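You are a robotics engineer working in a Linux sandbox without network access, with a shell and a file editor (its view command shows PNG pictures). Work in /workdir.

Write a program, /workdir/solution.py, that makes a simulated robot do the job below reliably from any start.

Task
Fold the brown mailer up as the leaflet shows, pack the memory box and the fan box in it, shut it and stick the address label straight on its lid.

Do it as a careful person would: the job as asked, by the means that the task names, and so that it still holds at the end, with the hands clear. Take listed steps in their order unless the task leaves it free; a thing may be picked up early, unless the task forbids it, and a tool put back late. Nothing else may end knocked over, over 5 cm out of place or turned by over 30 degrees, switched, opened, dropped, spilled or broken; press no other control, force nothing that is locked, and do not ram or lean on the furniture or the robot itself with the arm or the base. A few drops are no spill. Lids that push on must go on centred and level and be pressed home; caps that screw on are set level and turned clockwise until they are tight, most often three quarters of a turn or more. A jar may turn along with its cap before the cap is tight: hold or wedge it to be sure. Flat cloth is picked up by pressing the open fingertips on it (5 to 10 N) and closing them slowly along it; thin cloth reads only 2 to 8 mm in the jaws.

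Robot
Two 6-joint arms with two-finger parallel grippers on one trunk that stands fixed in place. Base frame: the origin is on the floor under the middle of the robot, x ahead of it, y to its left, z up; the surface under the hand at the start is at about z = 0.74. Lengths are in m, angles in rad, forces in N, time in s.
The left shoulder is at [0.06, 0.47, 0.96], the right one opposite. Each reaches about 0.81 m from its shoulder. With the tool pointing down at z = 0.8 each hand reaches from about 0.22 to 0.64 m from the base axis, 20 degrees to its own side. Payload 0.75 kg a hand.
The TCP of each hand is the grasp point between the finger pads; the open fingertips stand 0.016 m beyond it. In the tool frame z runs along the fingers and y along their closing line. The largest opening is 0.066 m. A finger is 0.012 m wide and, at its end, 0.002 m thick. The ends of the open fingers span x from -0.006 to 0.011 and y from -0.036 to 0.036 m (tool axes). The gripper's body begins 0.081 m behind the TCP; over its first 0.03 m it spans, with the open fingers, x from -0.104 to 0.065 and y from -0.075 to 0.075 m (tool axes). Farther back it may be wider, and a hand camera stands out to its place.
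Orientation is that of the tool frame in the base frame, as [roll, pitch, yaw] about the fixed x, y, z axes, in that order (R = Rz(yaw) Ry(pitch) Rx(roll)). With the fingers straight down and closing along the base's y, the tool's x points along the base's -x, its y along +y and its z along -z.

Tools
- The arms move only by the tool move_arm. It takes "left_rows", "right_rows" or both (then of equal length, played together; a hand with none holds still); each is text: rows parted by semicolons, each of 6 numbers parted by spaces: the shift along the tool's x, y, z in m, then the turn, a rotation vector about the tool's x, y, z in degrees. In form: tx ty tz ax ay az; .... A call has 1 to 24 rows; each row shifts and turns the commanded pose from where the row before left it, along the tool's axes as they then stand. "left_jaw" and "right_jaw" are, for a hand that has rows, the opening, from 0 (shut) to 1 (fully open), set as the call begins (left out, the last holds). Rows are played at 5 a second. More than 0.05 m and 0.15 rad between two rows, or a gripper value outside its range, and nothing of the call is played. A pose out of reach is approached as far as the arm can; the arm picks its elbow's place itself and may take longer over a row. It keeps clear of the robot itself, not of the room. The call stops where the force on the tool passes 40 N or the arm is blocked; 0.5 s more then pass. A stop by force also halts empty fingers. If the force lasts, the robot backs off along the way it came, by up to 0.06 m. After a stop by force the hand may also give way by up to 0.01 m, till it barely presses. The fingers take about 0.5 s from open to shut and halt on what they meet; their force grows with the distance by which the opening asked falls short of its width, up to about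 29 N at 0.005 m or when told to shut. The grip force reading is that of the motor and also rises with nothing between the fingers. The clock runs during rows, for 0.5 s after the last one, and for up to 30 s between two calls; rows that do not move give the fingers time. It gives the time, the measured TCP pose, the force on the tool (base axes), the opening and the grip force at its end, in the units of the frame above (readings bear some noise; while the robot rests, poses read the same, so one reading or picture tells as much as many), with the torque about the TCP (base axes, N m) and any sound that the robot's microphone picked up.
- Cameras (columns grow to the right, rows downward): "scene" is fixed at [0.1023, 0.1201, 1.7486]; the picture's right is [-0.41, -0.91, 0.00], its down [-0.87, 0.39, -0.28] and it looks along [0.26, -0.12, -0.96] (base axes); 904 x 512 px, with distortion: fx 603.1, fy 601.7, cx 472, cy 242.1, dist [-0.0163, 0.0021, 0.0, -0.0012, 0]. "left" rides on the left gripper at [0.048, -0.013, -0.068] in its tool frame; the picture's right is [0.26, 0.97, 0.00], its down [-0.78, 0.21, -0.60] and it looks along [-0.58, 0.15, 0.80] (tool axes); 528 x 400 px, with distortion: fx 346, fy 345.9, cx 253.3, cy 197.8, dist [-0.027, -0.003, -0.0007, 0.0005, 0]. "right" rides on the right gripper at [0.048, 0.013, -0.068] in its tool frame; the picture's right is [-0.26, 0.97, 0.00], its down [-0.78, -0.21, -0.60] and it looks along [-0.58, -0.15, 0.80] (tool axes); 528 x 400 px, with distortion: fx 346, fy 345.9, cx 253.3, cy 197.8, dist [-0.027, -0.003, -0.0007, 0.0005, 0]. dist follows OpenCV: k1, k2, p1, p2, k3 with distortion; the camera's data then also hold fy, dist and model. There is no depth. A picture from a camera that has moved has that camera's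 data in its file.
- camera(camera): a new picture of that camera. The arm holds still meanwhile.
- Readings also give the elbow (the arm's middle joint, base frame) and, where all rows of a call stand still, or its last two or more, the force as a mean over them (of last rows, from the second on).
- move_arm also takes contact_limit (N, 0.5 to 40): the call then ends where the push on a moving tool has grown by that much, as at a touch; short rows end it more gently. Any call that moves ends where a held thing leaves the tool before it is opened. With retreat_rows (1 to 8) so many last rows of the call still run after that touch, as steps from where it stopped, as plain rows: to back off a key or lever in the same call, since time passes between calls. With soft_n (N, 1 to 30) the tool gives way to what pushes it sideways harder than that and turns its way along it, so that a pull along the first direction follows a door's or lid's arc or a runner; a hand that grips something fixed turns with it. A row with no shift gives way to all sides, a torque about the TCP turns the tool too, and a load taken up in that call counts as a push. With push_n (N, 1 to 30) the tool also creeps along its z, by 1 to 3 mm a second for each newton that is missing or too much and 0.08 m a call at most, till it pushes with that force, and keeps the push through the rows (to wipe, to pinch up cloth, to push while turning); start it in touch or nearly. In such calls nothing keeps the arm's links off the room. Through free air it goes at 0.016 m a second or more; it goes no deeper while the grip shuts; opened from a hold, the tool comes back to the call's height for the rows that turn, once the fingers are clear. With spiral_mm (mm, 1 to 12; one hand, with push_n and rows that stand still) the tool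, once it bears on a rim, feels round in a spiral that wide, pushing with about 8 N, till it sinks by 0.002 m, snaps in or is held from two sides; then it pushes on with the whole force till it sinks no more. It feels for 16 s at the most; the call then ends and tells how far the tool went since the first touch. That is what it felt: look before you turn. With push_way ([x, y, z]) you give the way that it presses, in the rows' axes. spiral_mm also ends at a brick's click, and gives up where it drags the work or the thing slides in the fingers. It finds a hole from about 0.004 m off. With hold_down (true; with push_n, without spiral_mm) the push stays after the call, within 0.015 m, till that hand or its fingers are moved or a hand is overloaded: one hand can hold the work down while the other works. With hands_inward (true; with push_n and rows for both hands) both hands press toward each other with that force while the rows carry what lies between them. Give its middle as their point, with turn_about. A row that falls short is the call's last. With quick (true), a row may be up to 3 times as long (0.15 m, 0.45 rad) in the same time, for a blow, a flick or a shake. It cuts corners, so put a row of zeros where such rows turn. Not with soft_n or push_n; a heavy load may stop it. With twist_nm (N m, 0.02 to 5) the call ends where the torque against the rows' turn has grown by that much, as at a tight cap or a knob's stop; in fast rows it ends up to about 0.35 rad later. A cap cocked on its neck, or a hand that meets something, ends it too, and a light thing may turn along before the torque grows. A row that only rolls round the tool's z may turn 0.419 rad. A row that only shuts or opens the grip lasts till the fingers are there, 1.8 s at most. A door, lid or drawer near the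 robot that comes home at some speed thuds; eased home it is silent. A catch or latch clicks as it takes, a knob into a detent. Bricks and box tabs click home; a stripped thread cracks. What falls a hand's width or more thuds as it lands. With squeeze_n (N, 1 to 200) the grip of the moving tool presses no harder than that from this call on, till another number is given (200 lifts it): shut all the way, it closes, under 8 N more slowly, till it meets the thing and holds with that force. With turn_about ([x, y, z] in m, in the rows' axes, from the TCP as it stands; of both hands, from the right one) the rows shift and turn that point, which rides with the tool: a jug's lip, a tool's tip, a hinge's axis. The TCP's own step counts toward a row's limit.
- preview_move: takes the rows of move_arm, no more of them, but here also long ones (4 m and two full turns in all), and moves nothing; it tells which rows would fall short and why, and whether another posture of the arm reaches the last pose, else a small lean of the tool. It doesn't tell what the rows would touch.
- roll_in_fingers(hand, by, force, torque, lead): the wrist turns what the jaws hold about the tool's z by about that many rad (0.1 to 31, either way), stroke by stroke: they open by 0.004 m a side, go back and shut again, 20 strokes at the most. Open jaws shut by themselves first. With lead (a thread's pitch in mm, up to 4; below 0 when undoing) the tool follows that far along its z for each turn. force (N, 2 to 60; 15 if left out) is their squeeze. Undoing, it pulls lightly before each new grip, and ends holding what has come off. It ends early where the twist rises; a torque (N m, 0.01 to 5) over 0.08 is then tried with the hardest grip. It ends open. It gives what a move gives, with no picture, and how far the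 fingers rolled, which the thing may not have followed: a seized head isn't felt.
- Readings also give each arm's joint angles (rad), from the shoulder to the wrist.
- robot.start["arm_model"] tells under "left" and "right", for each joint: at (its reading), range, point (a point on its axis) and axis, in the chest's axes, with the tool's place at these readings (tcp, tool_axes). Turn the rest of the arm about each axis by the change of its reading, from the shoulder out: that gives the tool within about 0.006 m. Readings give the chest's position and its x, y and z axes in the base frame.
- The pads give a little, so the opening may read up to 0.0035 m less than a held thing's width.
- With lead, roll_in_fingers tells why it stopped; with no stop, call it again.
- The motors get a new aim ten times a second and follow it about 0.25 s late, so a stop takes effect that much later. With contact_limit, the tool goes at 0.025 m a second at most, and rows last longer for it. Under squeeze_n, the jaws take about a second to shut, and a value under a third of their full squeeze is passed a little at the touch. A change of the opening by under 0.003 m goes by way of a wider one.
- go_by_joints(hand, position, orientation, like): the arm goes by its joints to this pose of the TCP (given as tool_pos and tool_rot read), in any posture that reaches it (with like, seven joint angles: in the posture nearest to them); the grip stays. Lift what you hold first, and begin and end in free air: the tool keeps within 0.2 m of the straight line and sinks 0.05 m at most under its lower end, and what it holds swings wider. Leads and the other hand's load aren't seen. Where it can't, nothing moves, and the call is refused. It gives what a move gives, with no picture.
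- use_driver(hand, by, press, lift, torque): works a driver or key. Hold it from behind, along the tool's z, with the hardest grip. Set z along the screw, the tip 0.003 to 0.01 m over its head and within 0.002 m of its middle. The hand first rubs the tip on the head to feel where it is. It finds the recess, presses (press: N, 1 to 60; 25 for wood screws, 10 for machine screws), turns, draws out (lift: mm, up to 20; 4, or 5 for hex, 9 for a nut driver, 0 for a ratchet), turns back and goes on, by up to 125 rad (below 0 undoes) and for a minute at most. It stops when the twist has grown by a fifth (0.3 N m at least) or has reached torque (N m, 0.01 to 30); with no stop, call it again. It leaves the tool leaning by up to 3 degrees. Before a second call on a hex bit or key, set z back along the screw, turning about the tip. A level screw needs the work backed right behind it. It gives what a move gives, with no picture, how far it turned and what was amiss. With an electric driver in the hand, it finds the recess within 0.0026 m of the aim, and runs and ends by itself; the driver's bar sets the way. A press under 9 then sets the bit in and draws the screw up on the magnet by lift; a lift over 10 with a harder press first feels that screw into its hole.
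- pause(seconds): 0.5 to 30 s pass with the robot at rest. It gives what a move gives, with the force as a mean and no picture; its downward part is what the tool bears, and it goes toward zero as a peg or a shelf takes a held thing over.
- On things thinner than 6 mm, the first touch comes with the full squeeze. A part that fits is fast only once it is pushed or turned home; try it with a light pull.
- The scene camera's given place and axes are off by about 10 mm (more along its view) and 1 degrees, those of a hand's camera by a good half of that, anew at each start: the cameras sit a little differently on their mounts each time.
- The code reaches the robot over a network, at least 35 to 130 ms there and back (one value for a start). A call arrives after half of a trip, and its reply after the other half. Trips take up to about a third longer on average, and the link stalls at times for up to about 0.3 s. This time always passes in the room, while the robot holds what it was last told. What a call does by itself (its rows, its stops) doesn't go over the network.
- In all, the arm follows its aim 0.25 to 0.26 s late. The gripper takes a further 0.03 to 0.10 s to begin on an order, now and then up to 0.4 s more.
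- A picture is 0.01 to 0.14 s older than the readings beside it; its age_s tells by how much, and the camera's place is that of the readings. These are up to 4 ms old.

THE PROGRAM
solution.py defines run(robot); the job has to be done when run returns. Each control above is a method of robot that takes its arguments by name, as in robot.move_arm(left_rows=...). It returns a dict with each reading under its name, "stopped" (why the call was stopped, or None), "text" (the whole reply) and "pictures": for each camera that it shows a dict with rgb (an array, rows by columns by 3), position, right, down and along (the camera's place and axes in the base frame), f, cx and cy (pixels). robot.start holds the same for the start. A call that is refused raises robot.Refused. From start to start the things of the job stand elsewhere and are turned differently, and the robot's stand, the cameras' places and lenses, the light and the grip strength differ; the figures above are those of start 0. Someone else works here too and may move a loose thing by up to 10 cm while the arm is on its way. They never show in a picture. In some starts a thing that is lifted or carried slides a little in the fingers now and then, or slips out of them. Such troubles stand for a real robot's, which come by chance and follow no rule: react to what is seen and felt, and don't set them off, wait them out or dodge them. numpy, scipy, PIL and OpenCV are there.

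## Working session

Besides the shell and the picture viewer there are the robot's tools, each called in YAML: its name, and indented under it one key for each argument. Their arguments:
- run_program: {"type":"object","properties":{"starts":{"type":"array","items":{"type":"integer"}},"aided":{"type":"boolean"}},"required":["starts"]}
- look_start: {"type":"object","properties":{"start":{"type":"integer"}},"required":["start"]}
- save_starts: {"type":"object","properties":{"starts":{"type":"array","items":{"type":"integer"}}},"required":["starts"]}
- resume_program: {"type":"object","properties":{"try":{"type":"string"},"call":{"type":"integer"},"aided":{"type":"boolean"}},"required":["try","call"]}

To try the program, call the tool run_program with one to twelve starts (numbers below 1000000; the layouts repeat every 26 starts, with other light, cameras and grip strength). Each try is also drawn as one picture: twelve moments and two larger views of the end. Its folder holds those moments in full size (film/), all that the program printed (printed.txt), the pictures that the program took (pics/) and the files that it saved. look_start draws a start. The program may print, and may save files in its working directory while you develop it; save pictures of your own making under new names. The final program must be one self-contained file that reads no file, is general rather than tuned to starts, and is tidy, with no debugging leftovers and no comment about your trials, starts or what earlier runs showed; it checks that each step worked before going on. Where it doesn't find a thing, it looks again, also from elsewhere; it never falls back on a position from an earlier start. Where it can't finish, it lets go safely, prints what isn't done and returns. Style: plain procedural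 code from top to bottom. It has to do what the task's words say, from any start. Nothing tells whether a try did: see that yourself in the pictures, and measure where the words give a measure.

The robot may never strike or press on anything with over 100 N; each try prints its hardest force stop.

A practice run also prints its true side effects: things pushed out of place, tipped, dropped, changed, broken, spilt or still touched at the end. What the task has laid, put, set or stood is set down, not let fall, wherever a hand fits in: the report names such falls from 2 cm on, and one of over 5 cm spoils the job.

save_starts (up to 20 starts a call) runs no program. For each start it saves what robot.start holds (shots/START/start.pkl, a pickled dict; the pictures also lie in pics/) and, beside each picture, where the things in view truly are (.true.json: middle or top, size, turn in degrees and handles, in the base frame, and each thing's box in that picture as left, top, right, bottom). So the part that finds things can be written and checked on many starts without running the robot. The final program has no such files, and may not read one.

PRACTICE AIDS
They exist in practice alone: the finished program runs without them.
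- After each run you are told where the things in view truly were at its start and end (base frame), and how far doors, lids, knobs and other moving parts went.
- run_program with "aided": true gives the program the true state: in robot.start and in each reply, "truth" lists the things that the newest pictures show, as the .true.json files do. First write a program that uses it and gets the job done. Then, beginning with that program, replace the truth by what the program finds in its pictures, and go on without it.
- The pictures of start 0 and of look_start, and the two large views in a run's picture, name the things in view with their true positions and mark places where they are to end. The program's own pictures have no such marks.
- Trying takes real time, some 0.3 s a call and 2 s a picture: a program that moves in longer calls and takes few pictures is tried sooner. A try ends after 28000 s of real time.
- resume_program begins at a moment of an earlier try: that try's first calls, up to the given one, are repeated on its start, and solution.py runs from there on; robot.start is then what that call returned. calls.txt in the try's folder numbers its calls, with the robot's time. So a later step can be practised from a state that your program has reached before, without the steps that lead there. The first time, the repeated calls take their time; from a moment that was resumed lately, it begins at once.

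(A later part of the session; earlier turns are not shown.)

```bash
cd /workdir; wc -l dev/*.py | tail -40; cat dev/core.py
```

```text
    26 dev/_e.py
    29 dev/calfit.py
    38 dev/calfit2.py
    50 dev/calfit3.py
    16 dev/caltest.py
     1 dev/calvals.py
   395 dev/core.py
    24 dev/data.py
   112 dev/dbg.py
     4 dev/ed.py
    57 dev/flatfit.py
    21 dev/geo.py
    18 dev/kin.py
    25 dev/layouts.py
     8 dev/mk.py
    85 dev/mock.py
    12 dev/mont.py
    52 dev/opt.py
    69 dev/part_1model.py
   173 dev/part_2travel.py
   336 dev/part_3see.py
   160 dev/part_4find.py
   107 dev/part_5boxes.py
   606 dev/part_6erect.py
   213 dev/part_7shut.py
   143 dev/part_8label.py
    35 dev/part_9run.py
    15 dev/tc.py
    11 dev/top.py
    23 dev/tt.py
    14 dev/tv.py
  2878 total
"""Folds the mailer, packs the two boxes, shuts it and sticks the label on.

Lengths are in mm. The world frame is the robot's base frame with z = 0 on the table.
The mailer's frame lies under the middle of its floor: x to the right, y to the lid, z up.
A pose is a 4 x 4 matrix; that of a hand has its origin between the two fingertips.
"""
import re
from contextlib import contextmanager, suppress
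from functools import lru_cache
from itertools import groupby, islice, permutations, product

import cv2
import numpy as np
from scipy.ndimage import map_coordinates
from scipy.optimize import least_squares
from scipy.spatial import ConvexHull, cKDTree
from scipy.spatial.transform import Rotation

L, R = 'left', 'right'
OTHER = {L: R, R: L}
UP = np.array([0., 0., 1.])


class Failed(Exception):
    """A step of the job that could not be done."""


# ---------------------------------------------------------------- geometry

def unit(v):
    return np.asarray(v, float) / np.linalg.norm(v)


def make(p=(0, 0, 0), rot=None):
    T = np.eye(4)
    T[:3, 3] = p
    if rot is not None:
        T[:3, :3] = rot
    return T


def shift(x, y, z):
    return make((x, y, z))


def spin(vector):
    return cv2.Rodrigues(np.asarray(vector, float))[0]


def spin_of(T):
    return Rotation.from_matrix(T[:3, :3]).as_rotvec()


def turn(axis, degrees, about=(0, 0, 0)):
    rot = spin(unit(axis) * np.radians(degrees))
    return make(about - rot @ np.asarray(about, float), rot)


def inv(T):
    return make(-T[:3, :3].T @ T[:3, 3], T[:3, :3].T)


def apply(T, points):
    return np.asarray(points, float) @ T[:3, :3].T + T[:3, 3]


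def sin(degrees):
    return np.sin(np.radians(degrees))


def cos(degrees):
    return np.cos(np.radians(degrees))


def heading(v):
    return np.degrees(np.arctan2(v[1], v[0]))


def tool(p, roll, tilt=0, toward=0):
    """Fingertips at p with the camera's side facing roll, then tilted to point toward a heading."""
    T = turn((sin(toward), -cos(toward), 0), tilt) @ turn(UP, roll) @ turn((1, 0, 0), 180)
    return make(p, T[:3, :3])


def spot(x, y, yaw):
    return shift(x, y, 0) @ turn(UP, yaw)


def level(T):
    return spot(*T[:2, 3], heading(T[:, 0]))


def above(T, height):
    return shift(0, 0, height) @ T


def behind(T, distance):
    return T @ shift(0, 0, -distance)


def oblong(left, right, near, far):
    return [(left, near), (right, near), (right, far), (left, far)]


def solid(outline, *heights):
    return np.array([(u, v, z) for z in heights for u, v in outline], float)


def apart(A, B):
    return np.linalg.norm((B - A)[:3, 3])


def askew(A, B):
    return np.degrees(np.linalg.norm(spin_of(inv(A) @ B)))


def through(stops, step, angle):
    """The poses that lead from the first stop through the others, in steps of at most so many mm and degrees."""
    poses = []
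    for A, B in zip(stops, stops[1:]):
        n = int(max(1, np.ceil(apart(A, B) / step), np.ceil(askew(A, B) / angle)))
        way, rv = (B - A)[:3, 3] / n, spin_of(inv(A) @ B) / n
        poses += [make(A[:3, 3] + way * i, A[:3, :3] @ spin(rv * i)) for i in range(1, n + 1)]
    return poses


# ---------------------------------------------------------------- the arms

TABLE = 740.
SIDE = {L: -1, R: 1}
SHOULDER = {L: np.array([60., 470., 220.]), R: np.array([60., -470., 220.])}
UPPER_ARM, FOREARM, HAND, BEND = np.hypot(300, 59.55), 300., 199.8, np.arctan2(59.55, 300)
TIP = shift(3.6, 0, 17)
LOW = np.array([-3.02, -1.78, 0.3, -3.02, -1.8, -3.02])
HIGH = np.array([3.02, 1.205, 3.07, 3.02, 2.17, 3.02])
STIFFNESS = np.array([54., 300., 250., 20., 50., 10.])

now = {}
arm = {L: {}, R: {}}


def about_y(a):
    c, s = np.cos(a), np.sin(a)
    return np.array([[c, 0, s], [0, 1, 0], [-s, 0, c]])


def about_z(a):
    c, s = np.cos(a), np.sin(a)
    return np.array([[c, -s, 0], [s, c, 0], [0, 0, 1]])


def forward(hand, q):
    """The TCP's pose as the robot reckons it from its joints."""
    s = SIDE[hand]
    waist = about_z(s * q[0])
    fore = waist @ about_y(q[1] + q[2])
    rot = fore @ about_z(s * q[3]) @ about_y(q[4]) @ about_z(s * q[5])
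    elbow = SHOULDER[hand] + UPPER_ARM * (waist @ about_y(q[1] + BEND))[:, 2]
    return make(elbow + FOREARM * fore[:, 2] + HAND * rot[:, 2], rot)


def backward(hand, T, near):
    """The joints for a TCP pose that lie nearest to the given ones; too far a pose breaks the elbow's limit."""
    s = SIDE[hand]
    w = T[:3, 3] - HAND * T[:3, 2] - SHOULDER[hand]
    d = min(np.linalg.norm(w), UPPER_ARM + FOREARM - 1e-6)
    q0 = s * np.arctan2(w[1], w[0])
    q1 = (np.arctan2(np.hypot(w[0], w[1]), w[2]) - BEND
          - np.arccos((UPPER_ARM ** 2 + d * d - FOREARM ** 2) / (2 * UPPER_ARM * d)))
    q2 = np.pi + BEND - np.arccos((UPPER_ARM ** 2 + FOREARM ** 2 - d * d) / (2 * UPPER_ARM * FOREARM))
    M = (about_z(s * q0) @ about_y(q1 + q2)).T @ T[:3, :3]
    pitch = np.arccos(np.clip(M[2, 2], -1, 1))
    changes = [np.array([q0, q1, q2, s * np.arctan2(f * M[1, 2], f * M[0, 2]), f * pitch,
                         s * np.arctan2(f * M[2, 1], -f * M[2, 0])]) - near for f in (1, -1)]
    return near + min(((c + np.pi) % (2 * np.pi) - np.pi for c in changes), key=lambda c: c @ c)


def base_error(hand, errors):
    return make(SHOULDER[hand] + errors[12:15], spin([errors[15], errors[16], 0])) @ make(-SHOULDER[hand])


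def true_pose(hand, q, errors=None):
    """Where the fingertips really are; errors: camera mount (6), joint offsets (6), arm base (5)."""
    errors = arm[hand]['errors'] if errors is None else errors
    return base_error(hand, errors) @ forward(hand, q + errors[6:12]) @ TIP


def joints_for(hand, T, near=None):
    errors = arm[hand]['errors']
    near = arm[hand]['q'] if near is None else near
    return backward(hand, inv(base_error(hand, errors)) @ T @ inv(TIP), near + errors[6:12]) - errors[6:12]


def mount(hand, errors=None):
    """The camera's pose in the fingertips' frame."""
    errors = arm[hand]['errors'] if errors is None else errors
    stated = arm[hand]['mount']
    return inv(TIP) @ make(stated[:3, 3] + errors[:3], spin(errors[3:6]) @ stated[:3, :3])


def follow(hand, path, near=None):
    joints = []
    for T in path:
        near = joints_for(hand, T, near)
        joints.append(near)
    return np.array(joints)


def allowed(q):
    return bool(np.all((q > LOW) & (q < HIGH)))


def read_pose(hand):
    reply = now['reply']
    return make(np.array(reply[hand + '_tool_pos']) * 1000 - TABLE * UP,
                Rotation.from_euler('xyz', reply[hand + '_tool_rot']).as_matrix())


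def stated_pose(picture):
    axes = Rotation.from_matrix(np.column_stack([picture[key] for key in ('right', 'down', 'along')]))
    return make(np.array(picture['position']) * 1000 - TABLE * UP, axes.as_matrix())


def read_joints(hand):
    return backward(hand, read_pose(hand), np.delete(now['reply'][hand + '_joint angles'], 2))


def where(hand):
    return true_pose(hand, read_joints(hand))


def aim(hand):
    return true_pose(hand, arm[hand]['q'])


def width(hand):
    return now['reply'][hand + '_width'] * 1000


def force(hand):
    return np.array(now['reply'][hand + '_ft_force'])


def lag(q, way):
    """How far the joints stay behind their command, from friction and from the arm's weight."""
    s, c = np.sin([q[1] + q[2], q[3], q[4]]), np.cos([q[1] + q[2], q[3], q[4]])
    elbow = 3.09 * s[0] + 0.54 * (s[0] * c[2] + c[0] * c[1] * s[2])
    shoulder = 5.82 * np.sin(q[1] + BEND) + elbow
    stick = np.array([4.6, 2.6 + 1.65 * abs(shoulder), 3 * elbow, 3.5, 3, 6.7])
    sag = np.array([0, 2.4 * shoulder + 2, 4.3 * elbow, -8.6 * s.prod(), -2, 0])
    return (stick * way - sag) / 1000


def give(hand, q, push):
    """How far the joints yield when the fingertips push with this force."""
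    tips = np.array([(forward(hand, q + dq) @ TIP)[:3, 3] for dq in np.r_[np.eye(6), np.zeros((1, 6))] * 1e-3])
    return (tips[:6] - tips[6]) @ push / STIFFNESS


def take_over(hand):
    arm[hand].update(command=read_joints(hand), q=read_joints(hand), way=np.zeros(6), press=0 * UP, exact=False)


def begin(robot):
    now.update(robot=robot, reply=robot.start, clicks=0)
    for hand in arm:
        arm[hand].update(errors=np.zeros(17), load=np.zeros((0, 3)),
                         mount=inv(read_pose(hand)) @ stated_pose(robot.start['pictures'][hand]))
        take_over(hand)


def commands_for(hand, joints, press):
    a = arm[hand]
    commands = [a['command']]
    for q, push in zip(joints, np.linspace(a['press'], press, len(joints) + 1)[1:]):
        change = q - a['q'] + give(hand, q, push - a['press'])
        a.update(way=np.clip(a['way'] + 300 * change, -1, 1), q=q, press=push)
        commands.append(np.clip(q + lag(q, a['way']) + give(hand, q, push), LOW - 0.015, HIGH + 0.015))
    a['command'] = commands[-1]
    return commands


def rows_through(hand, commands):
    poses = [forward(hand, q) for q in commands]
    steps = [inv(A) @ B for A, B in zip(poses, poses[1:])]
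    return [np.r_[step[:3, 3] / 1000, np.degrees(spin_of(step))] for step in steps]


def rows_needed(hand, first, last):
    count = int(np.abs(last - first).max() / 0.2) + 1
    while any(np.linalg.norm(row[:3]) > 0.042 or np.linalg.norm(row[3:]) > 8.2
              for row in rows_through(hand, np.linspace(first, last, count + 1))):
        count += 1
    return count


def send(commands, jaws, options):
    """Plays joint commands as rows. A stop makes both arms forget their command, and with it their push."""
    steps = {hand: [path[0]] for hand, path in commands.items()}
    for i in range(min(map(len, commands.values())) - 1):
        count = max(rows_needed(hand, *path[i:i + 2]) for hand, path in commands.items())
        for hand, path in commands.items():
            steps[hand] += list(np.linspace(*path[i:i + 2], count + 1)[1:])
    total = min(map(len, steps.values()))
    for first in range(0, total - 1, 24):
        call = {hand + '_jaw': float(np.clip(gap / 66, 0, 1)) for hand, gap in jaws.items() if not first}
        for hand in steps:
            rows = rows_through(hand, steps[hand][first:first + 25])
            call[hand + '_rows'] = ';'.join(' '.join('%.6f' % v for v in row) for row in rows)
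        reply = now['reply'] = now['robot'].move_arm(**call, **options)
        now['clicks'] += str(reply.get('heard')).count('click')
        trouble = reply['stopped'] or next((key for key in reply if 'out of reach' in key), None)
        if trouble and 'held thing' in trouble:
            row = re.search(r'row (\d+)', trouble)
            done = min(first + (int(row[1]) if row else 24), total - 1)
            rest = {hand: steps.get(hand, [arm[hand]['command']] * total)[done:] for hand in arm}
            for hand in arm:
                rest[hand].insert(0, read_joints(hand) + lag(read_joints(hand), 0) / 3)
                arm[hand]['exact'] = False
            return send(rest, {}, {})
        if trouble:
            for hand in arm:
                take_over(hand)
            raise Failed(trouble)
    for hand in commands:
        a = arm[hand]
        if abs(read_joints(hand)[3] - a['q'][3]) > np.pi / 2:
            a.update({key: backward(hand, forward(hand, a[key]), read_joints(hand)) for key in ('q', 'command')})


def play(joints, jaws=None, presses=None, **options):
    """Takes the arms through equally long lists of joint angles."""
    for hand, path in joints.items():
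        if not allowed(path):
            raise Failed('the %s arm does not reach' % hand)
    send({hand: commands_for(hand, path, (presses or {}).get(hand, arm[hand]['press']))
          for hand, path in joints.items()}, jaws or {}, options)


def move(hand, *poses, step=35, angle=6.3, jaw=None, press=None, **options):
    play({hand: follow(hand, through([aim(hand), *poses], step, angle))}, None if jaw is None else {hand: jaw},
         None if press is None else {hand: press}, **options)


def grip(hand, gap, **options):
    move(hand, aim(hand), aim(hand), jaw=gap, **options)
    return width(hand)


def bear(hand, newtons):
    move(hand, aim(hand), aim(hand), aim(hand), press=-newtons * UP)


def home_in(hand, T, within=1, axes=(1, 1, 1)):
    """Aims past a pose by as much as the fingertips fall short of it."""
    for _ in range(3):
        short = (T - where(hand))[:3, 3] * axes
        if np.linalg.norm(short) > within:
            move(hand, make(np.clip(0.8 * short, -4, 4)) @ aim(hand))


def settle(hand, T, within=1, axes=(1, 1, 1)):
    move(hand, T, step=8)
    home_in(hand, T, within, axes)


def wait(seconds):
    now['reply'] = now['robot'].pause(seconds=seconds)


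def slack(joints):
    """Degrees by which the joints stay off their stops, the wrist off straight and the elbow off stretched."""
    return np.degrees(min((joints - LOW).min(), (HIGH - joints).min(), np.abs(joints[:, 4]).min() + 0.02,
                          joints[:, 2].min() - 0.85))


def posture(hand, *poses):
    """The joints at the first pose with the wrist on the side that suits all the poses better."""
    q = joints_for(hand, poses[0])
    both = [joints_for(hand, poses[0], (near + np.pi) % (2 * np.pi) - np.pi)
            for near in (q, q * [1, 1, 1, 1, -1, 1] + [0, 0, 0, np.pi, 0, np.pi])]
    return max(both, key=lambda q: min((HIGH - np.abs(follow(hand, poses, q)))[:, 3:].min(), 0.3) - 0.05 * abs(q[3]))


def reset(hand, q):
    """Takes the arm a short way by its joints, after which the commanded pose is known exactly."""
    command = q + lag(q, 0)
    T = forward(hand, command)
    try:
        now['reply'] = now['robot'].go_by_joints(
            hand=hand, position=list((T[:3, 3] + TABLE * UP) / 1000), like=list(np.insert(command, 2, 0)),
            orientation=list(Rotation.from_matrix(T[:3, :3]).as_euler('xyz')))
        arm[hand].update(q=q, command=command, way=np.zeros(6), press=0 * UP, exact=True)
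    except now['robot'].Refused:
        take_over(hand)
```

```bash
cd /workdir; cat dev/part_6erect.py
```

```text
# ---------------------------------------------------------------- holding and moving the mailer

ON_FLAP, ON_LEFT_WALL, ON_RIGHT_WALL, BY_RIGHT_WALL = (203, -5, 6), (-80, -5, 74), (81, -8, 74), (89, -10, 75)
TIPPING, PACKING, SHUTTING = spot(400, 280, 105), spot(446, 400, -71), spot(375, 235, -97)


def flat_place(x):
    """A place for the flat blank that is clear of the wall and leaves the left hand room at the table's end."""
    return spot(*np.minimum(things['table'][:2, 3] + (-44, 218), (x, 355)), -90)


def left_out():
    y = min(things['table'][1, 3] + 186, 290)
    return spot(412, y, heading((412, y, 0) - SHOULDER[L]) - 90)


def right_out():
    return spot(385, 270 if things['table'][0, 3] > 470 else min(things['table'][1, 3] + 172, 270), 68)


def lies_at(place):
    return apart(mailer['pose'], place) < 18 and askew(mailer['pose'], place) < 8


def slope(name):
    return np.degrees(np.arccos(np.clip(panel(creases, name)[2, 2], -1, 1)))


def let_up():
    if now.pop('holding', False):
        move(R, above(aim(R), 11), step=4, press=0 * UP)
        move(R, above(behind(aim(R), 30), 5))


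def stand_back():
    let_up()
    park(R)


def hold_down(point):
    """The right hand presses on the flat flap or lays its fingers across a finished wall."""
    p = apply(mailer['pose'], point)
    way = heading(p - SHOULDER[R] if point == ON_FLAP else -point[0] * mailer['pose'][:, 0])
    T = max((tool(p, way + 180, tilt, way) for tilt in ((45, 35, 25) if point == ON_FLAP else (69,))),
            key=lambda T: min(slack(posture(R, T)[None]), 10))
    if now.get('holding') != point or apart(where(R), T) > (20 if point == ON_FLAP else 7):
        let_up()
        if clearances(R, [posture(R, T)])['other arm'] < 20 and width(L) > 10:
            park(L)
        travel(R, above(behind(T, 30), 14), {ON_FLAP: 66, ON_LEFT_WALL: 50}.get(point, 60))
        now['holding'] = point
        settle(R, above(T, 9), 2)
        move(R, above(aim(R), -9), step=5)
    if not arm[R]['press'].any():
        bear(R, 25 if point == ON_FLAP else 18)
        tell('held', [R])


def carry(*places):
    hold = inv(mailer['pose']) @ aim(L)
    try:
        move(L, *[T @ hold for T in through([mailer['pose'], *places], 12, 4)])
    finally:
        mailer['pose'] = level(aim(L) @ inv(hold))


def drag(place):
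    T, way = mailer['pose'] @ tool((0, 40, 3), -90), (place - mailer['pose'])[:3, 3]
    travel(L, above(T, 20), 66)
    move(L, T, step=6)
    bear(L, 14)
    move(L, T, press=7 * unit(way) - 14 * UP)
    move(L, make(way) @ T, step=8)
    bear(L, 0)
    move(L, above(aim(L), 40))
    mailer['pose'] = place


def carry_by_front(hand_up, *places):
    stand_back()
    hold = mailer['pose'] @ crease('front', 86) @ bite(-35, -95, 90, hand_up)
    travel(L, behind(hold, 55), 56)
    move(L, hold, step=15)
    grip(L, 0)
    carry(*places)
    grip(L, 20)
    move(L, behind(aim(L), 60))


def take_left_wall(height=45):
    stand_back()
    hold = mailer['pose'] @ tool((-90, -8, height), 90, 10, 90)
    travel(L, behind(hold, 45), 30)
    move(L, hold, step=12)
    if grip(L, 0) < 4:
        raise Failed('the side wall is not in the hand')


def leave_left_wall():
    grip(L, 26)
    move(L, behind(aim(L), 50))


def turn_right_side_out():
    while not lies_at(right_out()):
        with attempt('floor'):
            take_left_wall()
            yaw = heading(mailer['pose'][:, 0]) % 360
            places = [mailer['pose'], *[spot(440, 350, via) for via in (210, 150) if via < yaw], right_out()]
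            carry(*[above(T, 4) for T in places], right_out())
            leave_left_wall()


def bring_tray(place):
    while not lies_at(place):
        with attempt('floor'):
            yaw = heading(mailer['pose'][:, 0]) % 360
            if yaw < 215 or creases['left wing'] > 20:
                carry_by_front(-1, *[spot(390, 340, via) for via in (110, 215) if via > yaw], place)
            else:
                take_left_wall(52)
                carry(place)
                leave_left_wall()


# ---------------------------------------------------------------- the front and back walls

# For the flaps that are raised from flat: a point of the free edge, its distance from the crease, the hand's roll.
FLAPS = {'front': ((-35, -124.5, 0), 68, 180), 'left inner': ((-234, 0, 0), 67, -90)}


def pinch(name, gap, tilt, angle=0):
    edge, length, roll = FLAPS[name]
    out = np.array([cos(PANELS[name][2]), sin(PANELS[name][2]), 0])
    return (make(gap * out) @ turn(np.cross(out, UP), angle, edge - length * out + 1.5 * UP)
            @ turn(np.cross(out, UP), tilt, edge) @ tool(edge - 33 * out, roll))


def tip_heights():
    return apply(where(L), [(0, -33, 0), (0, 33, 0)])[:, 2]


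def slide_to_edge(name):
    """Feels for the table beside a flap and brings the lower fingertip to its edge, just clear of the table."""
    beside, against = (mailer['pose'] @ pinch(name, gap, -6) for gap in (6, -2))
    travel(L, above(beside, 30), 66)
    settle(L, above(beside, 6), 1.5)
    move(L, above(aim(L), -8.5), step=2)
    tell('ground' + tips(L), [L])
    ground = tip_heights().min()
    for height in (1, 0.2, -0.6):
        home_in(L, above(beside, ground + height), 0.6, UP)
        move(L, against @ inv(beside) @ aim(L), step=4)
        tell('slid' + tips(L), [L])
        if tip_heights().min() < ground + 2:
            home_in(L, above(against, ground + 1))
            return ground
        move(L, beside @ inv(against) @ aim(L), step=4)
    raise Failed('the finger passes over the edge')


def start_flap(name):
    """Raises a flat flap: one finger bears on it by the crease while the other, off the table, clamps its free edge."""
    M, tilt = above(mailer['pose'], slide_to_edge(name) + 0.2), -2.2
    inward = -M[:3, :3] @ (cos(PANELS[name][2]), sin(PANELS[name][2]), 0)
    tell('there' + tips(L), [L])
    move(L, M @ pinch(name, -2, tilt), angle=2, press=2 * inward - 3 * UP)
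    move(L, aim(L), aim(L), press=5 * inward - 22 * UP)
    tell('pressed' + tips(L), [L])
    while np.ptp(tip_heights()) > 2.6 and tilt < 0:
        tilt += 0.6
        move(L, M @ pinch(name, -2, tilt))
    grip(L, 50, squeeze_n=9)
    tell('pinched %.1f' % tilt + tips(L), [L])
    move(L, *[M @ pinch(name, -2, tilt, a) for a in np.linspace(3, 55, 10)], press=-10 * UP)
    tell('raised', [L])
    wait(3)
    move(L, aim(L), aim(L), jaw=66, squeeze_n=200, press=0 * UP)
    move(L, behind(aim(L), 35))
    creases[name] = 24


def catching(name, first, tilt, twist):
    """The poses and gaps with which closing jaws draw a half-raised flap up into line with the hand."""
    _, _, roll = FLAPS[name]
    edge, length = ((-35, -124.5, 0), 68) if name == 'front' else ((-234, -15, 0), 69)
    way = PANELS[name][2]
    out, depth, poses, gaps = np.array([cos(way), sin(way), 0]), 19 / cos(tilt), [], []
    for angle in np.linspace(first, 90 - tilt, 8):
        lip = apply(turn(np.cross(out, UP), angle, edge - length * out + 1.5 * UP), edge)
        gaps.append((depth * cos(tilt + angle) + 3) / sin(tilt + angle))
        poses.append(tool(lip, roll, tilt, way + 180) @ shift(0, sin(way - roll) * gaps[-1] / 2, depth)
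                     @ turn((0, 1, 0), twist))
    return poses, gaps


def catch(name, tilt, twist, ahead):
    poses, gaps = catching(name, max(slope(name), 20), tilt, twist)
    poses = [mailer['pose'] @ T for T in poses]
    travel(L, above(behind(poses[0], 35), 10), gaps[0] + 18, ahead)
    move(L, behind(poses[0], 30), poses[0], step=10)
    move(L, *poses, jaw=0)
    tell('caught', [L])


LEFT_GRASP = (35, -28)
LEFT_HOLD = catching('left inner', 20, *LEFT_GRASP)[0][-1]


def front_course(place, tilt, twist):
    """The poses of the hand that catches the front wall at a place, sets it upright and carries the blank by it."""
    first, *_, caught = catching('front', 20, tilt, twist)[0]
    upright = crease('front', tilt) @ caught
    stops = [place @ T for T in (above(behind(first, 35), 10), first, caught, upright)]
    return stops[:1] + through([*stops, flat_place(410) @ upright], 60, 7) + [flat_place(410) @ crease('front', 58) @ upright]


def front_grasp(place):
    """The margin with which the front wall can be caught, a tilt that clears the platform and a twist that spares the wrist."""
    def margin(poses):
        bent = np.degrees(np.abs(follow(L, poses, posture(L, *poses))[:, 4]).min())
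        return min(ease(L, poses, 45, [*PANELS, *BOXES, 'other arm']), 2 * bent - 14, 12)

    return max((margin(front_course(place, tilt, twist)) - 0.25 * abs(twist) - (25 - tilt), tilt, twist)
               for tilt in (25, 20, 15) for twist in (0, 8, -8, 15, -15))


def starting_place():
    """Where the left hand can best get at the front flap, with the least dragging."""
    def worth(place):
        poses = [place @ pinch('front', 0, 0, angle) for angle in (0, 28, 55)]
        leaflet, wall = (outside(apply(place, BLANK), obstacles[name]).min() for name in ('leaflet', 'wall'))
        margin = min(ease(L, poses, 66, [*PANELS, *BOXES, 'other arm']), leaflet if place is M else min(leaflet - 12, 4 * wall + 8))
        return min(margin, front_grasp(place)[0] if margin > 0 else -50) - 0.04 * apart(place, M) - 2 * (place is not M)

    M = mailer['pose']
    others = [spot(*flat_place(x)[:2, 3] + (0, y), heading(M[:, 0])) for x in (390, 410, 430, 450) for y in range(-60, 61, 30)]
    return max([M, *others], key=worth)


def blank_route(first, last):
    """Straight, shifting first or turning first, whichever keeps the blank off the leaflet."""
    def room(route):
        points = np.vstack([apply(T, BLANK) for T in through([first, *route], 20, 6)])
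        return round(min(outside(points, obstacles['leaflet']).min(), 25))

    return max([last], [make(last[:3, 3], first[:3, :3]), last], [make(first[:3, 3], last[:3, :3]), last], key=room)


def make_room():
    """Lays a box aside if the blank would push it; where there is no room for it, the other box goes first."""
    first = starting_place()
    legs = [([mailer['pose'], first], {}),
            ([first, *blank_route(first, flat_place(410)), flat_place(380)], {'front': 90}),
            ([flat_place(380), left_out()], {'front': 90, 'back': 90})]
    swept = cKDTree(np.vstack([apply(T @ panel({**FLAT, **angles}, name), RIMS[name][0][::3])
                               for stops, angles in legs for T in through(stops, 15, 4) for name in PANELS]))

    def suits(name, pose, margin):
        return swept.query(apply(pose, SHAPES[name]))[0].min() > margin

    def lay_aside(name, farthest):
        return any(shift_box(hand, name, lambda place: apart(place, MIDDLE) < farthest and suits(name, place, 22))
                   for hand in ((L, R) if things[name][1, 3] > 40 else (R, L)))

    for name, other in permutations(sorted(BOXES, key=lambda name: things[name][1, 3])):
        while not suits(name, things[name], 15):
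            with attempt():
                if not lay_aside(name, np.inf) and not lay_aside(other, apart(things[other], MIDDLE) - 30):
                    break
    park(R)


def crease_front():
    def swing(first, last, count):
        move(L, *[mailer['pose'] @ crease('front', angle) @ hold for angle in np.linspace(first, last, count)])

    _, tilt, twist = front_grasp(mailer['pose'])
    log('grasp', _, tilt, twist, xyw(mailer['pose']))
    catch('front', tilt, twist, front_course(mailer['pose'], tilt, twist))
    hold = inv(mailer['pose'] @ crease('front', 90 - tilt)) @ aim(L)
    swing(95 - tilt, 90, 5)
    carry(*blank_route(mailer['pose'], flat_place(410)))
    swing(95, 151, 12)
    tell('crease', [L])
    wait(9)
    swing(143, 87, 11)
    grip(L, 20)
    move(L, behind(aim(L), 45))
    creases.update({'front': 86, 'left front ear': -7, 'right front ear': -7})


def fold_front():
    while creases['front'] < 72:
        with attempt('front'):
            if creases['front'] > 12:
                crease_front()
            elif (place := starting_place()) is mailer['pose']:
                start_flap('front')
            else:
                drag(place)


def start_back():
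    """Tips the floor up by the left flap, so that the table folds the back wall."""
    stand_back()
    place = flat_place(380)
    path = [above(place @ crease('back', -angle) @ LEFT_HOLD, 3) for angle in np.linspace(0, 76, 14)]
    catch('left inner', *LEFT_GRASP, path)
    carry(place)
    move(L, *path)
    tell('pitched', [L])
    wait(6)
    move(L, *path[::-1], place @ LEFT_HOLD)
    creases.update({'back': 40, 'left inner': 30})
    hold_down(ON_FLAP)
    grip(L, 24)
    move(L, behind(aim(L), 50))


def crease_back():
    """The shut fingers push the lid over by its wing, then bear on the back wall itself."""
    def by_wing(angle):
        steep = max(104.5, angle)
        edge = apply(panel({**creases, 'back': angle}, 'left wing'), (-116, 216.5, 0))
        return mailer['pose'] @ tool(edge + (0, 2.3 - 20 * cos(steep), -20 * sin(steep)), 0, 18, 0)

    def on(u, v, angle):
        return mailer['pose'] @ tool(apply(crease('back', angle), (u, v, 0)) + (0, 2.3, 0), 0, 18, 0)

    hold_down(ON_FLAP)
    first = make(12 * mailer['pose'][:3, 1]) @ by_wing(creases['back'])
    travel(L, above(first, 40), 0)
    move(L, first, *[by_wing(angle) for angle in np.linspace(creases['back'], 142, 20)])
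    move(L, on(-70, 175, 142), on(-50, 117, 143), step=12)
    move(L, on(-50, 117, 147), step=2, press=-3 * UP)
    home_in(L, on(-50, 117, 147), 4, (1, 0, 0))
    tell('back', [L, R])
    wait(10)
    move(L, on(-50, 117, 140), step=3, press=0 * UP)
    move(L, on(-70, 175, 140), by_wing(140), step=20)
    move(L, *[by_wing(angle) for angle in np.linspace(135, 72, 10)])
    creases.update({'back': 88, 'left back ear': -14, 'right back ear': -14})
    move(L, behind(aim(L), 50))


def fold_back():
    while creases['back'] < 72:
        with attempt('back', 'left inner'):
            if creases['back'] > 18:
                crease_back()
            elif slope('left inner') > 14:
                start_back()
            else:
                start_flap('left inner')


# ---------------------------------------------------------------- the ears and the side walls

# For each ear: the point that is pushed, and the hand's tilt, heading and roll at each of
# the SWING angles, such that only the fingertips touch the card.
SWING = (-28, 18, 62, 105, 146)
PUSHES = {
    'left front ear': ((-133, -74), (36, 39, 41, 43, 48), (72, 58, 40, 20, 0), (235, 222, 207, 192, 176)),
    'left back ear': ((-133, 74), (43, 45, 43, 42, 41), (-56, -35, -10, 8, 24), (150, 160, 172, 187, 200)),
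    'right front ear': ((133, -74), (22, 36, 40, 40, 48), (125, 162, 165, 165, 178), (60, 60, 60, 60, 70)),
    'right back ear': ((133, 74), (50, 50, 50, 48, 41), (225, 210, 180, 150, 123), (160, 138, 102, 82, 80))}


def push_round(name):
    """Pushes an ear so far past square that it springs back to square."""
    def at(angle):
        tip = apply(panel({**creases, 'front': 90, 'back': 90, name: angle}, name), (*point, -4))
        tilt, toward, roll = (np.interp(angle, SWING, values) for values in turns)
        return mailer['pose'] @ tool(tip, roll, tilt, toward)

    point, *turns = PUSHES[name]
    path = [at(angle) for angle in np.linspace(creases[name] - 14, 149, 20)]
    travel(L, behind(path[0], 60), 0, path)
    move(L, *path, step=15)
    tell(name, [L])
    wait(8)
    move(L, *[at(angle) for angle in np.linspace(149, 68, 8)])
    move(L, behind(aim(L), 70))
    creases[name] = 87


def fold_ear(name, held):
    """If the push has shifted the whole mailer, the ear is taken to be still flat."""
    before = mailer['pose']
    with attempt(name):
        hold_down(held)
        push_round(name)
    if apart(before, mailer['pose']) > 10:
        creases[name] = min(creases[name], 0)
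        let_up()


def lay_out(place):
    while not lies_at(place):
        with attempt('floor'):
            carry_by_front(1, place)


def fold_left_ears():
    for name, place in (('left back ear', flat_place(380)), ('left front ear', left_out())):
        while creases[name] < 72:
            lay_out(place)
            fold_ear(name, ON_FLAP)


def nudge_walls():
    """Sets the front and back walls upright, so that their ears lie low enough for the side to roll over them."""
    by_wing = [tool((-128, v, 138), 0, 28, 25) @ shift(0, 33, 0) for v in (108, 57)]
    for wall, gap, first, last in (('back', 66, *by_wing), ('front', 0, *[tool((-60, v, 52), 180) for v in (-98, -61)])):
        first, last = mailer['pose'] @ first, mailer['pose'] @ last
        travel(L, above(first, 42), gap)
        move(L, first, last, last, step=9)
        move(L, through([first, last], 14, 9)[1], above(first, 42))
        creases[wall] = 88


def side_angles(side, outer, top, inner):
    return {**creases, side + ' outer': outer, side + ' top': top, side + ' inner': inner}


def left_swing(hold, *stages):
    return [mailer['pose'] @ T for T in folding('left inner', hold, *[side_angles(L, *stage) for stage in stages])]


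def raise_left_side():
    hold = inv(panel(side_angles(L, 0, 0, 55), 'left inner')) @ LEFT_HOLD
    path = left_swing(hold, (0, 0, 55), (45, 5, 50), (93, 5, 30))
    catch('left inner', *LEFT_GRASP, path)
    move(L, *path)
    tell('swung', [L])
    wait(7)
    move(L, *left_swing(hold, (93, 5, 30), (58, 5, 33)))
    grip(L, 24)
    move(L, behind(aim(L), 40))
    tell('left', [L])
    creases.update(side_angles(L, 50, 2, 28))


def curl_left_side():
    """The pads cover the inner wall's crease, which is broken already, so that the fresh one below it has to give."""
    hold = bite(-161, -38, 0, -1) @ turn((0, 1, 0), -17)
    T = placed('left inner') @ hold
    travel(L, placed('left inner') @ shift(-92, 0, 0) @ hold, 36)
    move(L, T, step=15)
    move(L, mailer['pose'] @ panel(side_angles(L, 74, 2, 8), 'left inner') @ hold, step=6, jaw=0)
    grip(L, 0)
    tell('deep', [L])
    move(L, *left_swing(hold, (74, 10, 0), (71, 62, 0)))
    tell('curled', [L])
    wait(4)
    move(L, *left_swing(hold, (71, 62, 0), (53, 40, 0)))
    grip(L, 36)
    move(L, behind(aim(L), 85))
    tell('left', [L])
    creases.update(side_angles(L, 50, 30, 15))


def fork(side, u, z, outer=90, lean=0):
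    """The hand astride a side wall, leaning outward with it and by so much more."""
    return (mailer['pose'] @ crease(side + ' outer', outer - 90) @ shift(SIDE[side] * u, 0, z)
            @ turn((0, SIDE[side], 0), lean) @ tool((0, 0, 0), 90, 12, 90))


def push_over(side):
    """One open finger pushes the side upright, then its inner wall over and down, close to the fold."""
    def against(*angles):
        steep, depth = max(104.5, sum(angles)), 53 if side == L else 36
        u, _, z = apply(panel(side_angles(side, *angles), side + ' inner'), (s * 234, 0, 0))
        return fork(side, s * u - depth * cos(steep) + 21.3, z - depth * sin(steep))

    s, (outer, top, inner) = SIDE[side], [creases[side + part] for part in (' outer', ' top', ' inner')]
    travel(L, behind(against(outer - 9, top, inner), 65), 38)
    move(L, *[against(angle, top, inner) for angle in np.linspace(outer - 9, 90, 10)], step=12)
    move(L, against(90, 18, inner + 5), step=2, press=-2.5 * s * mailer['pose'][:3, 0])
    tell('upright', [L])
    move(L, *[against(90, angle, inner + 15) for angle in np.linspace(20, 85, 9)], press=0 * UP)
    tell('top', [L])


def press_ridge(side):
    """The ends of both fingers press the narrow top of a side square to its outer wall."""
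    T = placed(side + ' outer') @ crease(side + ' outer', -90) @ tool((SIDE[side] * 88.5, -8, 71), 90 - 90 * SIDE[side])
    travel(L, behind(T, 30), 58)
    settle(L, behind(T, 11))
    move(L, behind(aim(L), -11), step=3)
    move(L, *[aim(L)] * 3, press=22 * T[:3, 2])
    tell('ridge', [L])
    wait(5)
    move(L, behind(T, 30), step=8, press=0 * UP)


def push_upright(side):
    """For a side that has sprung open again: one finger pushes its outer wall while the other stays over the curled one."""
    outer = creases[side + ' outer']
    path = [fork(side, 72, 66, outer, 18), *[fork(side, 65, 68, angle, 18) for angle in np.linspace(outer, 90, 9)]]
    travel(L, behind(path[0], 45), 66, path)
    move(L, *path, fork(side, 76, 64, 90, 18), step=7)
    tell('again', [L])
    grip(L, 38)


def roll_side(side):
    """Straddles the side wall's fold, creases it between the fingers, pinches the wall shut and draws the tabs down."""
    curl = creases[side + ' top'] + creases[side + ' inner']
    if curl < 80:
        push_over(side)
    else:
        press_ridge(side)
        look(side + ' outer', side + ' inner')
        push_upright(side)
    if curl > 25:
        move(L, fork(side, 87, 59), step=4)
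        move(L, fork(side, 85, 57), fork(side, 85, 46), step=2, jaw=21)
        tell('narrow', [L])
        wait(3)
    move(L, fork(side, 77, 48), fork(side, 77, 21), step=4, jaw=38)
    tell('forked', [L])
    now['clicks'] = 0
    creases.update(side_angles(side, 50, 55, 65))
    move(L, fork(side, 90, 23), step=3, jaw=0)
    for u, squeeze in ((91, 15), (92, 20), (92, 27)):
        grip(L, 0, squeeze_n=200)
        tell('pinched', [L])
        grip(L, 0, squeeze_n=squeeze)
        move(L, fork(side, u, 13), step=2, press=-14 * UP)
        tell('drawn', [L])
        if now['clicks'] >= 2:
            break
        if squeeze < 27:
            move(L, aim(L), fork(side, 90, 24), step=4, jaw=15, press=0 * UP)
    move(L, aim(L), aim(L), jaw=45, squeeze_n=200, press=0 * UP)
    move(L, behind(aim(L), 85))
    if now['clicks']:
        creases.update(side_angles(side, 90, 90, 90))


def stands(side):
    """A side wall whose tabs have not caught springs open again."""
    return creases[side + ' outer'] > 80 and creases[side + ' top'] > 45


def press_home(side):
    """Bears on the side wall above its two tabs, unless both have been heard to click."""
    creases.update({**side_angles(side, 90, 93, 87), side + ' front ear': 90, side + ' back ear': 90, 'front': 86})
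    if now['clicks'] < 2:
        with attempt():
            press_ridge(side)


def fold_left_side():
    while not stands(L):
        lay_out(left_out())
        with attempt('left outer', 'left inner'):
            hold_down(ON_FLAP)
            if creases['left top'] > 20:
                roll_side(L)
            elif creases['left outer'] > 30:
                curl_left_side()
            elif slope('left inner') > 14:
                nudge_walls()
                raise_left_side()
            else:
                start_flap('left inner')
    press_home(L)


def fold_right_ears():
    for name in ('right back ear', 'right front ear'):
        while creases[name] < 72:
            turn_right_side_out()
            fold_ear(name, ON_LEFT_WALL)


def tip_over():
    """Stands the tray on its open side, so that the table folds that side's outer wall."""
    take_left_wall()
    carry(TIPPING)
    hold = inv(TIPPING) @ aim(L)
    path = [above(TIPPING @ crease('right outer', -angle) @ hold, 2 + angle / 8) for angle in np.linspace(0, 93, 17)]
    move(L, *path)
    tell('tipped', [L])
    wait(7)
    move(L, *path[::-1], TIPPING @ hold)
    carry(right_out())
    leave_left_wall()
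    creases['right outer'] = 42


def fold_right_side():
    while not stands(R):
        turn_right_side_out()
        with attempt('right outer', 'right inner', 'right wing'):
            if creases['right outer'] > 26:
                hold_down(ON_LEFT_WALL)
                roll_side(R)
            else:
                tip_over()
    press_home(R)
```

```bash
cd /workdir; cat dev/part_9run.py; grep -n "fold_right_ears\|fold_left_side" runs/074_start157/log.txt | head; awk '/fold_left_side/{f=1} f' runs/074_start157/log.txt | tail -70 | cut -c1-220 | head -80
```

```text
# ---------------------------------------------------------------- the job

STEPS = [(find_mailer, 'find the mailer'),
         (find_things, 'find the boxes and the label'),
         (make_room, 'make room for folding'),
         (fold_front, 'fold the front wall'),
         (fold_back, 'fold the back wall'),
         (fold_left_ears, 'fold the left ears'),
         (fold_left_side, 'fold the left side'),
         (fold_right_ears, 'fold the right ears'),
         (fold_right_side, 'fold the right side'),
         (fold_right_wing, 'fold the right wing'),
         (pack, 'pack the boxes'),
         (shut, 'shut the lid'),
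         (push_to_labelling, 'bring the mailer to the label'),
         (stick_label, 'stick the label on')]


def run(robot):
    begin(robot)
    for done, (step, _) in enumerate(STEPS):
        now['tries'] = 12
        try:
            step()
        except (Failed, robot.Refused) as trouble:
            print('Stopped: %s. Not done: %s.' % (trouble, '; '.join(text for _, text in STEPS[done:])))
            for hand in arm:
                take_over(hand)
                back_off(hand)
            break
    for hand in arm:
        with suppress(Failed, robot.Refused):
            park(hand)
76:MARK fold_left_side 376 clock 786 cpu 39 pics 50
107:  File "solution.py", line 1818, in fold_right_ears
MARK fold_left_side 376 clock 786 cpu 39 pics 50
>> Trying again: the side wall is not in the hand
#393 look 0.83 0.8s moved (15.0,50.7,28.3) err (-0.3,-0.6,-0.1)t0 
NOT ALLOWED left [463.4 343.4  49. ] [  17.9   22.3  113.2   -0.3   33.4 -177.8]
>> Trying again: the left arm does not reach
#405 look 0.88 0.9s moved (-2.3,-0.4,0.2) err (-0.7,-0.9,0.0)t0 
NOT ALLOWED left [463.  345.1  49. ] [  17.7   22.1  113.4   -0.3   33.3 -177.9]
>> Trying again: the left arm does not reach
#418 look 0.82 0.8s moved (1.8,-0.1,0.2) err (-0.9,-1.1,0.2)t0 
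NOT ALLOWED left [462.6 343.9  49. ] [  17.9   22.1  113.4   -0.4   33.3 -177.5]
>> Trying again: the left arm does not reach
#432 look 0.85 0.4s moved (-0.8,1.1,-0.1) err (-0.7,0.1,0.1)t0 
NOT ALLOWED left [463.6 344.4  49. ] [  17.7   22.2  113.2   -0.3   33.4 -177.7]
>> Trying again: the left arm does not reach
#445 look 0.86 0.8s moved (-0.3,2.3,-0.1) err (-0.9,0.4,0.0)t0 
NOT ALLOWED left [465.4 344.6  49. ] [  17.6   22.5  112.8   -0.3   33.6 -177.9]
>> Trying again: the left arm does not reach
#458 look 0.84 0.4s moved (0.6,-1.2,0.5) err (-0.3,-1.8,0.6)t0 
NOT ALLOWED left [463.9 344.3  49. ] [  17.8   22.3  113.2   -0.4   33.5 -177.3]
>> Trying again: the left arm does not reach
#471 look 0.88 0.4s moved (-2.2,1.1,-0.2) err (-0.5,-0.6,0.3)t0 
NOT ALLOWED left [465.  345.8  49. ] [  17.5   22.4  113.    -0.3   33.5 -177.8]
>> Trying again: the left arm does not reach
#485 look 0.80 0.4s moved (-0.3,0.9,-0.2) err (0.1,0.3,0.2)t0 
NOT ALLOWED left [465.9 346.   49. ] [  17.4   22.5  112.8   -0.2   33.6 -178.1]
>> Trying again: the left arm does not reach
#498 look 0.87 0.4s moved (-1.9,-0.4,0.1) err (-0.7,-1.0,0.3)t0 
NOT ALLOWED left [465.5 347.4  49. ] [  17.2   22.4  113.    -0.2   33.5 -178.2]
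>> Trying again: the left arm does not reach
#511 look 0.89 0.4s moved (-1.8,1.7,-0.2) err (-0.5,-0.3,0.1)t0 
         ~~~~^^
  File "solution.py", line 1818, in fold_right_ears
    turn_right_side_out()
    ~~~~~~~~~~~~~~~~~~~^^
  File "solution.py", line 1348, in turn_right_side_out
    with attempt('floor'):
         ~~~~~~~^^^^^^^^^
    return next(self.gen)
  File "solution.py", line 964, in attempt
    raise Failed('it did not work in several tries')
<run_path>.Failed: it did not work in several tries
```

```bash
cd /workdir; sed -n 40,77p runs/074_start157/log.txt | cut -c1-260; ls runs/074_start157/ runs/074_start157/pics | head -90 | tr '\n' ' '
```

```text
  #212 pitched l(-192,77,83)e(-1,2,0)F(1,-10,4)w2.2 M(-1,48,-2)t74 b=71 l=3 lo=-1
  #221 held r(204,-7,4)e(2,-2,-5)F(-14,8,18)w66.1 M(1,4,-0)t0 b=32 lo=4
#229 look 0.91 1.2s moved (1.1,3.3,-0.1) err (-0.6,0.2,0.3)t0 b=32/32 li=29 
  #233 back l(-53,9,43)e(-3,-0,7)F(-7,-6,26)w0.1 r(206,-10,3)e(5,-3,-6)F(-9,4,23)w66.1 M(2,5,-1)t0 b=145 lbe=-17 lo=0 lt=1 li=28 rbe=-17
#244 look 0.82 0.8s moved (1.9,3.2,-0.6) err (-0.6,1.4,-0.4)t0 f=81/81 b=91/90 li=27 
MARK fold_back 245 clock 491 cpu 30 pics 38
  #248 left back ear l(-59,31,18)e(-3,2,-1)F(-1,5,-5)w0.2 M(1,-0,-1)t2 f=81 b=77 lbe=146
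#257 look 0.86 0.8s moved (0.5,-0.0,-0.3) err (-0.2,1.4,0.3)t0 b=78/77 lbe=88 
#272 look 0.88 0.8s moved (-0.3,-0.7,0.8) err (-0.1,0.2,0.5)t0 f=86/86 
  #279 held r(207,-7,4)e(6,-1,-5)F(-8,-2,20)w66.1 M(4,-0,1)t0 f=85 lbe=86
  #283 left front ear l(-57,-28,18)e(-1,1,-1)F(2,-5,3)w0.0 M(4,-0,1)t0 f=79 lfe=139
#295 look 0.87 0.7s moved (4.2,0.0,0.1) err (-0.3,-0.1,-0.4)t0 f=80/79 lfe=88 
MARK fold_left_ears 296 clock 610 cpu 33 pics 44
  #307 caught l(-190,-12,39)e(1,3,0)F(-6,7,-5)w2.0 f=86 b=90 lfe=81 lo=5 lt=6 li=44
  #309 swung l(-66,-15,111)e(-6,0,2)F(-4,-4,4)w2.0 M(0,0,0)t2 lfe=90 lbe=90 lo=90 li=32
  #313 left l(-121,-34,143)e(0,-1,-0)F(-2,7,-2)w23.7 lfe=82 lbe=86 lo=50 lt=1 li=29
#319 look 0.88 0.9s moved (0.5,0.5,0.1) err (-0.7,-0.1,-0.3)t0 f=84/83 lo=49 li=30/29 
  #323 deep l(-113,-37,67)e(0,1,0)F(-3,7,-4)w2.6 f=83 lfe=86 lo=74 lt=8 li=8
  #324 curled l(-115,-37,67)e(1,1,1)F(-1,-6,6)w3.1 lt=61
  #328 left l(-128,-63,135)e(2,0,-1)F(0,1,-4)w36.5 lfe=81 lo=50 lt=34 li=15
#334 look 0.86 1.2s moved (0.0,-0.1,-0.1) err (-0.7,-0.2,-0.5)t0 lo=48 li=25 
  #338 upright l(-95,-1,86)e(9,-1,-0)F(-1,2,-4)w37.6 lfe=90 lbe=90 lo=90 lt=39 li=22
  #339 top l(-94,2,67)e(2,2,3)F(1,0,8)w38.5 lo=86 lt=71 li=45
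  !! 341 {'stopped': 'stopped in row 6 (left hand): the held thing left the tool; the commanded pose is now the measured one'}
  !! 342 {'stopped': 'stopped in row 3 (left hand): the held thing left the tool; the commanded pose is now the measured one'}
  #343 narrow l(-86,3,51)e(-1,3,5)F(-0,-1,4)w20.2 lo=90 li=83
  #345 forked l(-78,4,27)e(-1,4,6)F(0,2,4)w38.8
  #347 pinched l(-90,3,27)e(-0,3,4)F(3,-6,2)w8.2 lt=68 li=112
  #349 drawn l(-91,3,20)e(0,3,7)F(3,-2,19)w8.8 lt=72 li=108
  #351 pinched l(-90,-0,27)e(0,-0,3)F(1,1,0)w8.6 M(1,0,-1)t2
  #353 drawn l(-91,-2,13)e(1,-2,-0)F(2,2,11)w8.3
  #355 pinched l(-91,1,29)e(-1,1,5)F(1,-1,-1)w8.3
  #357 drawn l(-92,2,28)e(0,2,15)F(4,-12,34)w8.4
#366 look 0.85 1.4s moved (-1.1,-0.5,0.1) err (-1.5,0.6,-0.4)t0 lo=91 lt=55/73 li=65 BAD
  !! 373 {'heard': 'click, click'}
  #373 ridge l(-87,-12,71)e(-1,-1,6)F(1,-4,30)w57.3 l=-2 lt=84 li=96
MARK fold_left_side 376 clock 786 cpu 39 pics 50
>> Trying again: the side wall is not in the hand
runs/074_start157/: calls.txt data.pkl film film.png log.txt pics printed.txt solution.py state_find_mailer.pkl state_find_things.pkl state_fold_back.pkl state_fold_front.pkl state_fold_left_ears.pkl state_fold_left_side.pkl state_make_room.pkl  runs/074_start157/pics: 000_left.json 000_left.png 000_right.json 000_right.png 000_scene.json 000_scene.png 007_left.json 007_left.png 011_left.json 011_left.png 016_left.json 016_left.png 020_left.json 020_left.png 024_left.json 024_left.png 028_left.json 028_left.png 032_left.json 032_left.png 037_left.json 037_left.png 041_left.json 041_left.png 045_left.json 045_left.png 050_left.json 050_left.png 056_right.json 056_right.png 061_right.json 061_right.png 065_right.json 065_right.png 072_right.json 072_right.png 078_right.json 078_right.png 084_right.json 084_right.png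 092_right.json 092_right.png 096_right.json 096_right.png 103_right.json 103_right.png 109_right.json 109_right.png 114_right.json 114_right.png 117_right.json 117_right.png 120_right.json 120_right.png 135_left.json 135_left.png 139_left.json 139_left.png 164_left.json 164_left.png 167_left.json 167_left.png 192_left.json 192_left.png 196_left.json 196_left.png 212_left.json 212_left.png 215_left.json 215_left.png 241_left.json 241_left.png 
```

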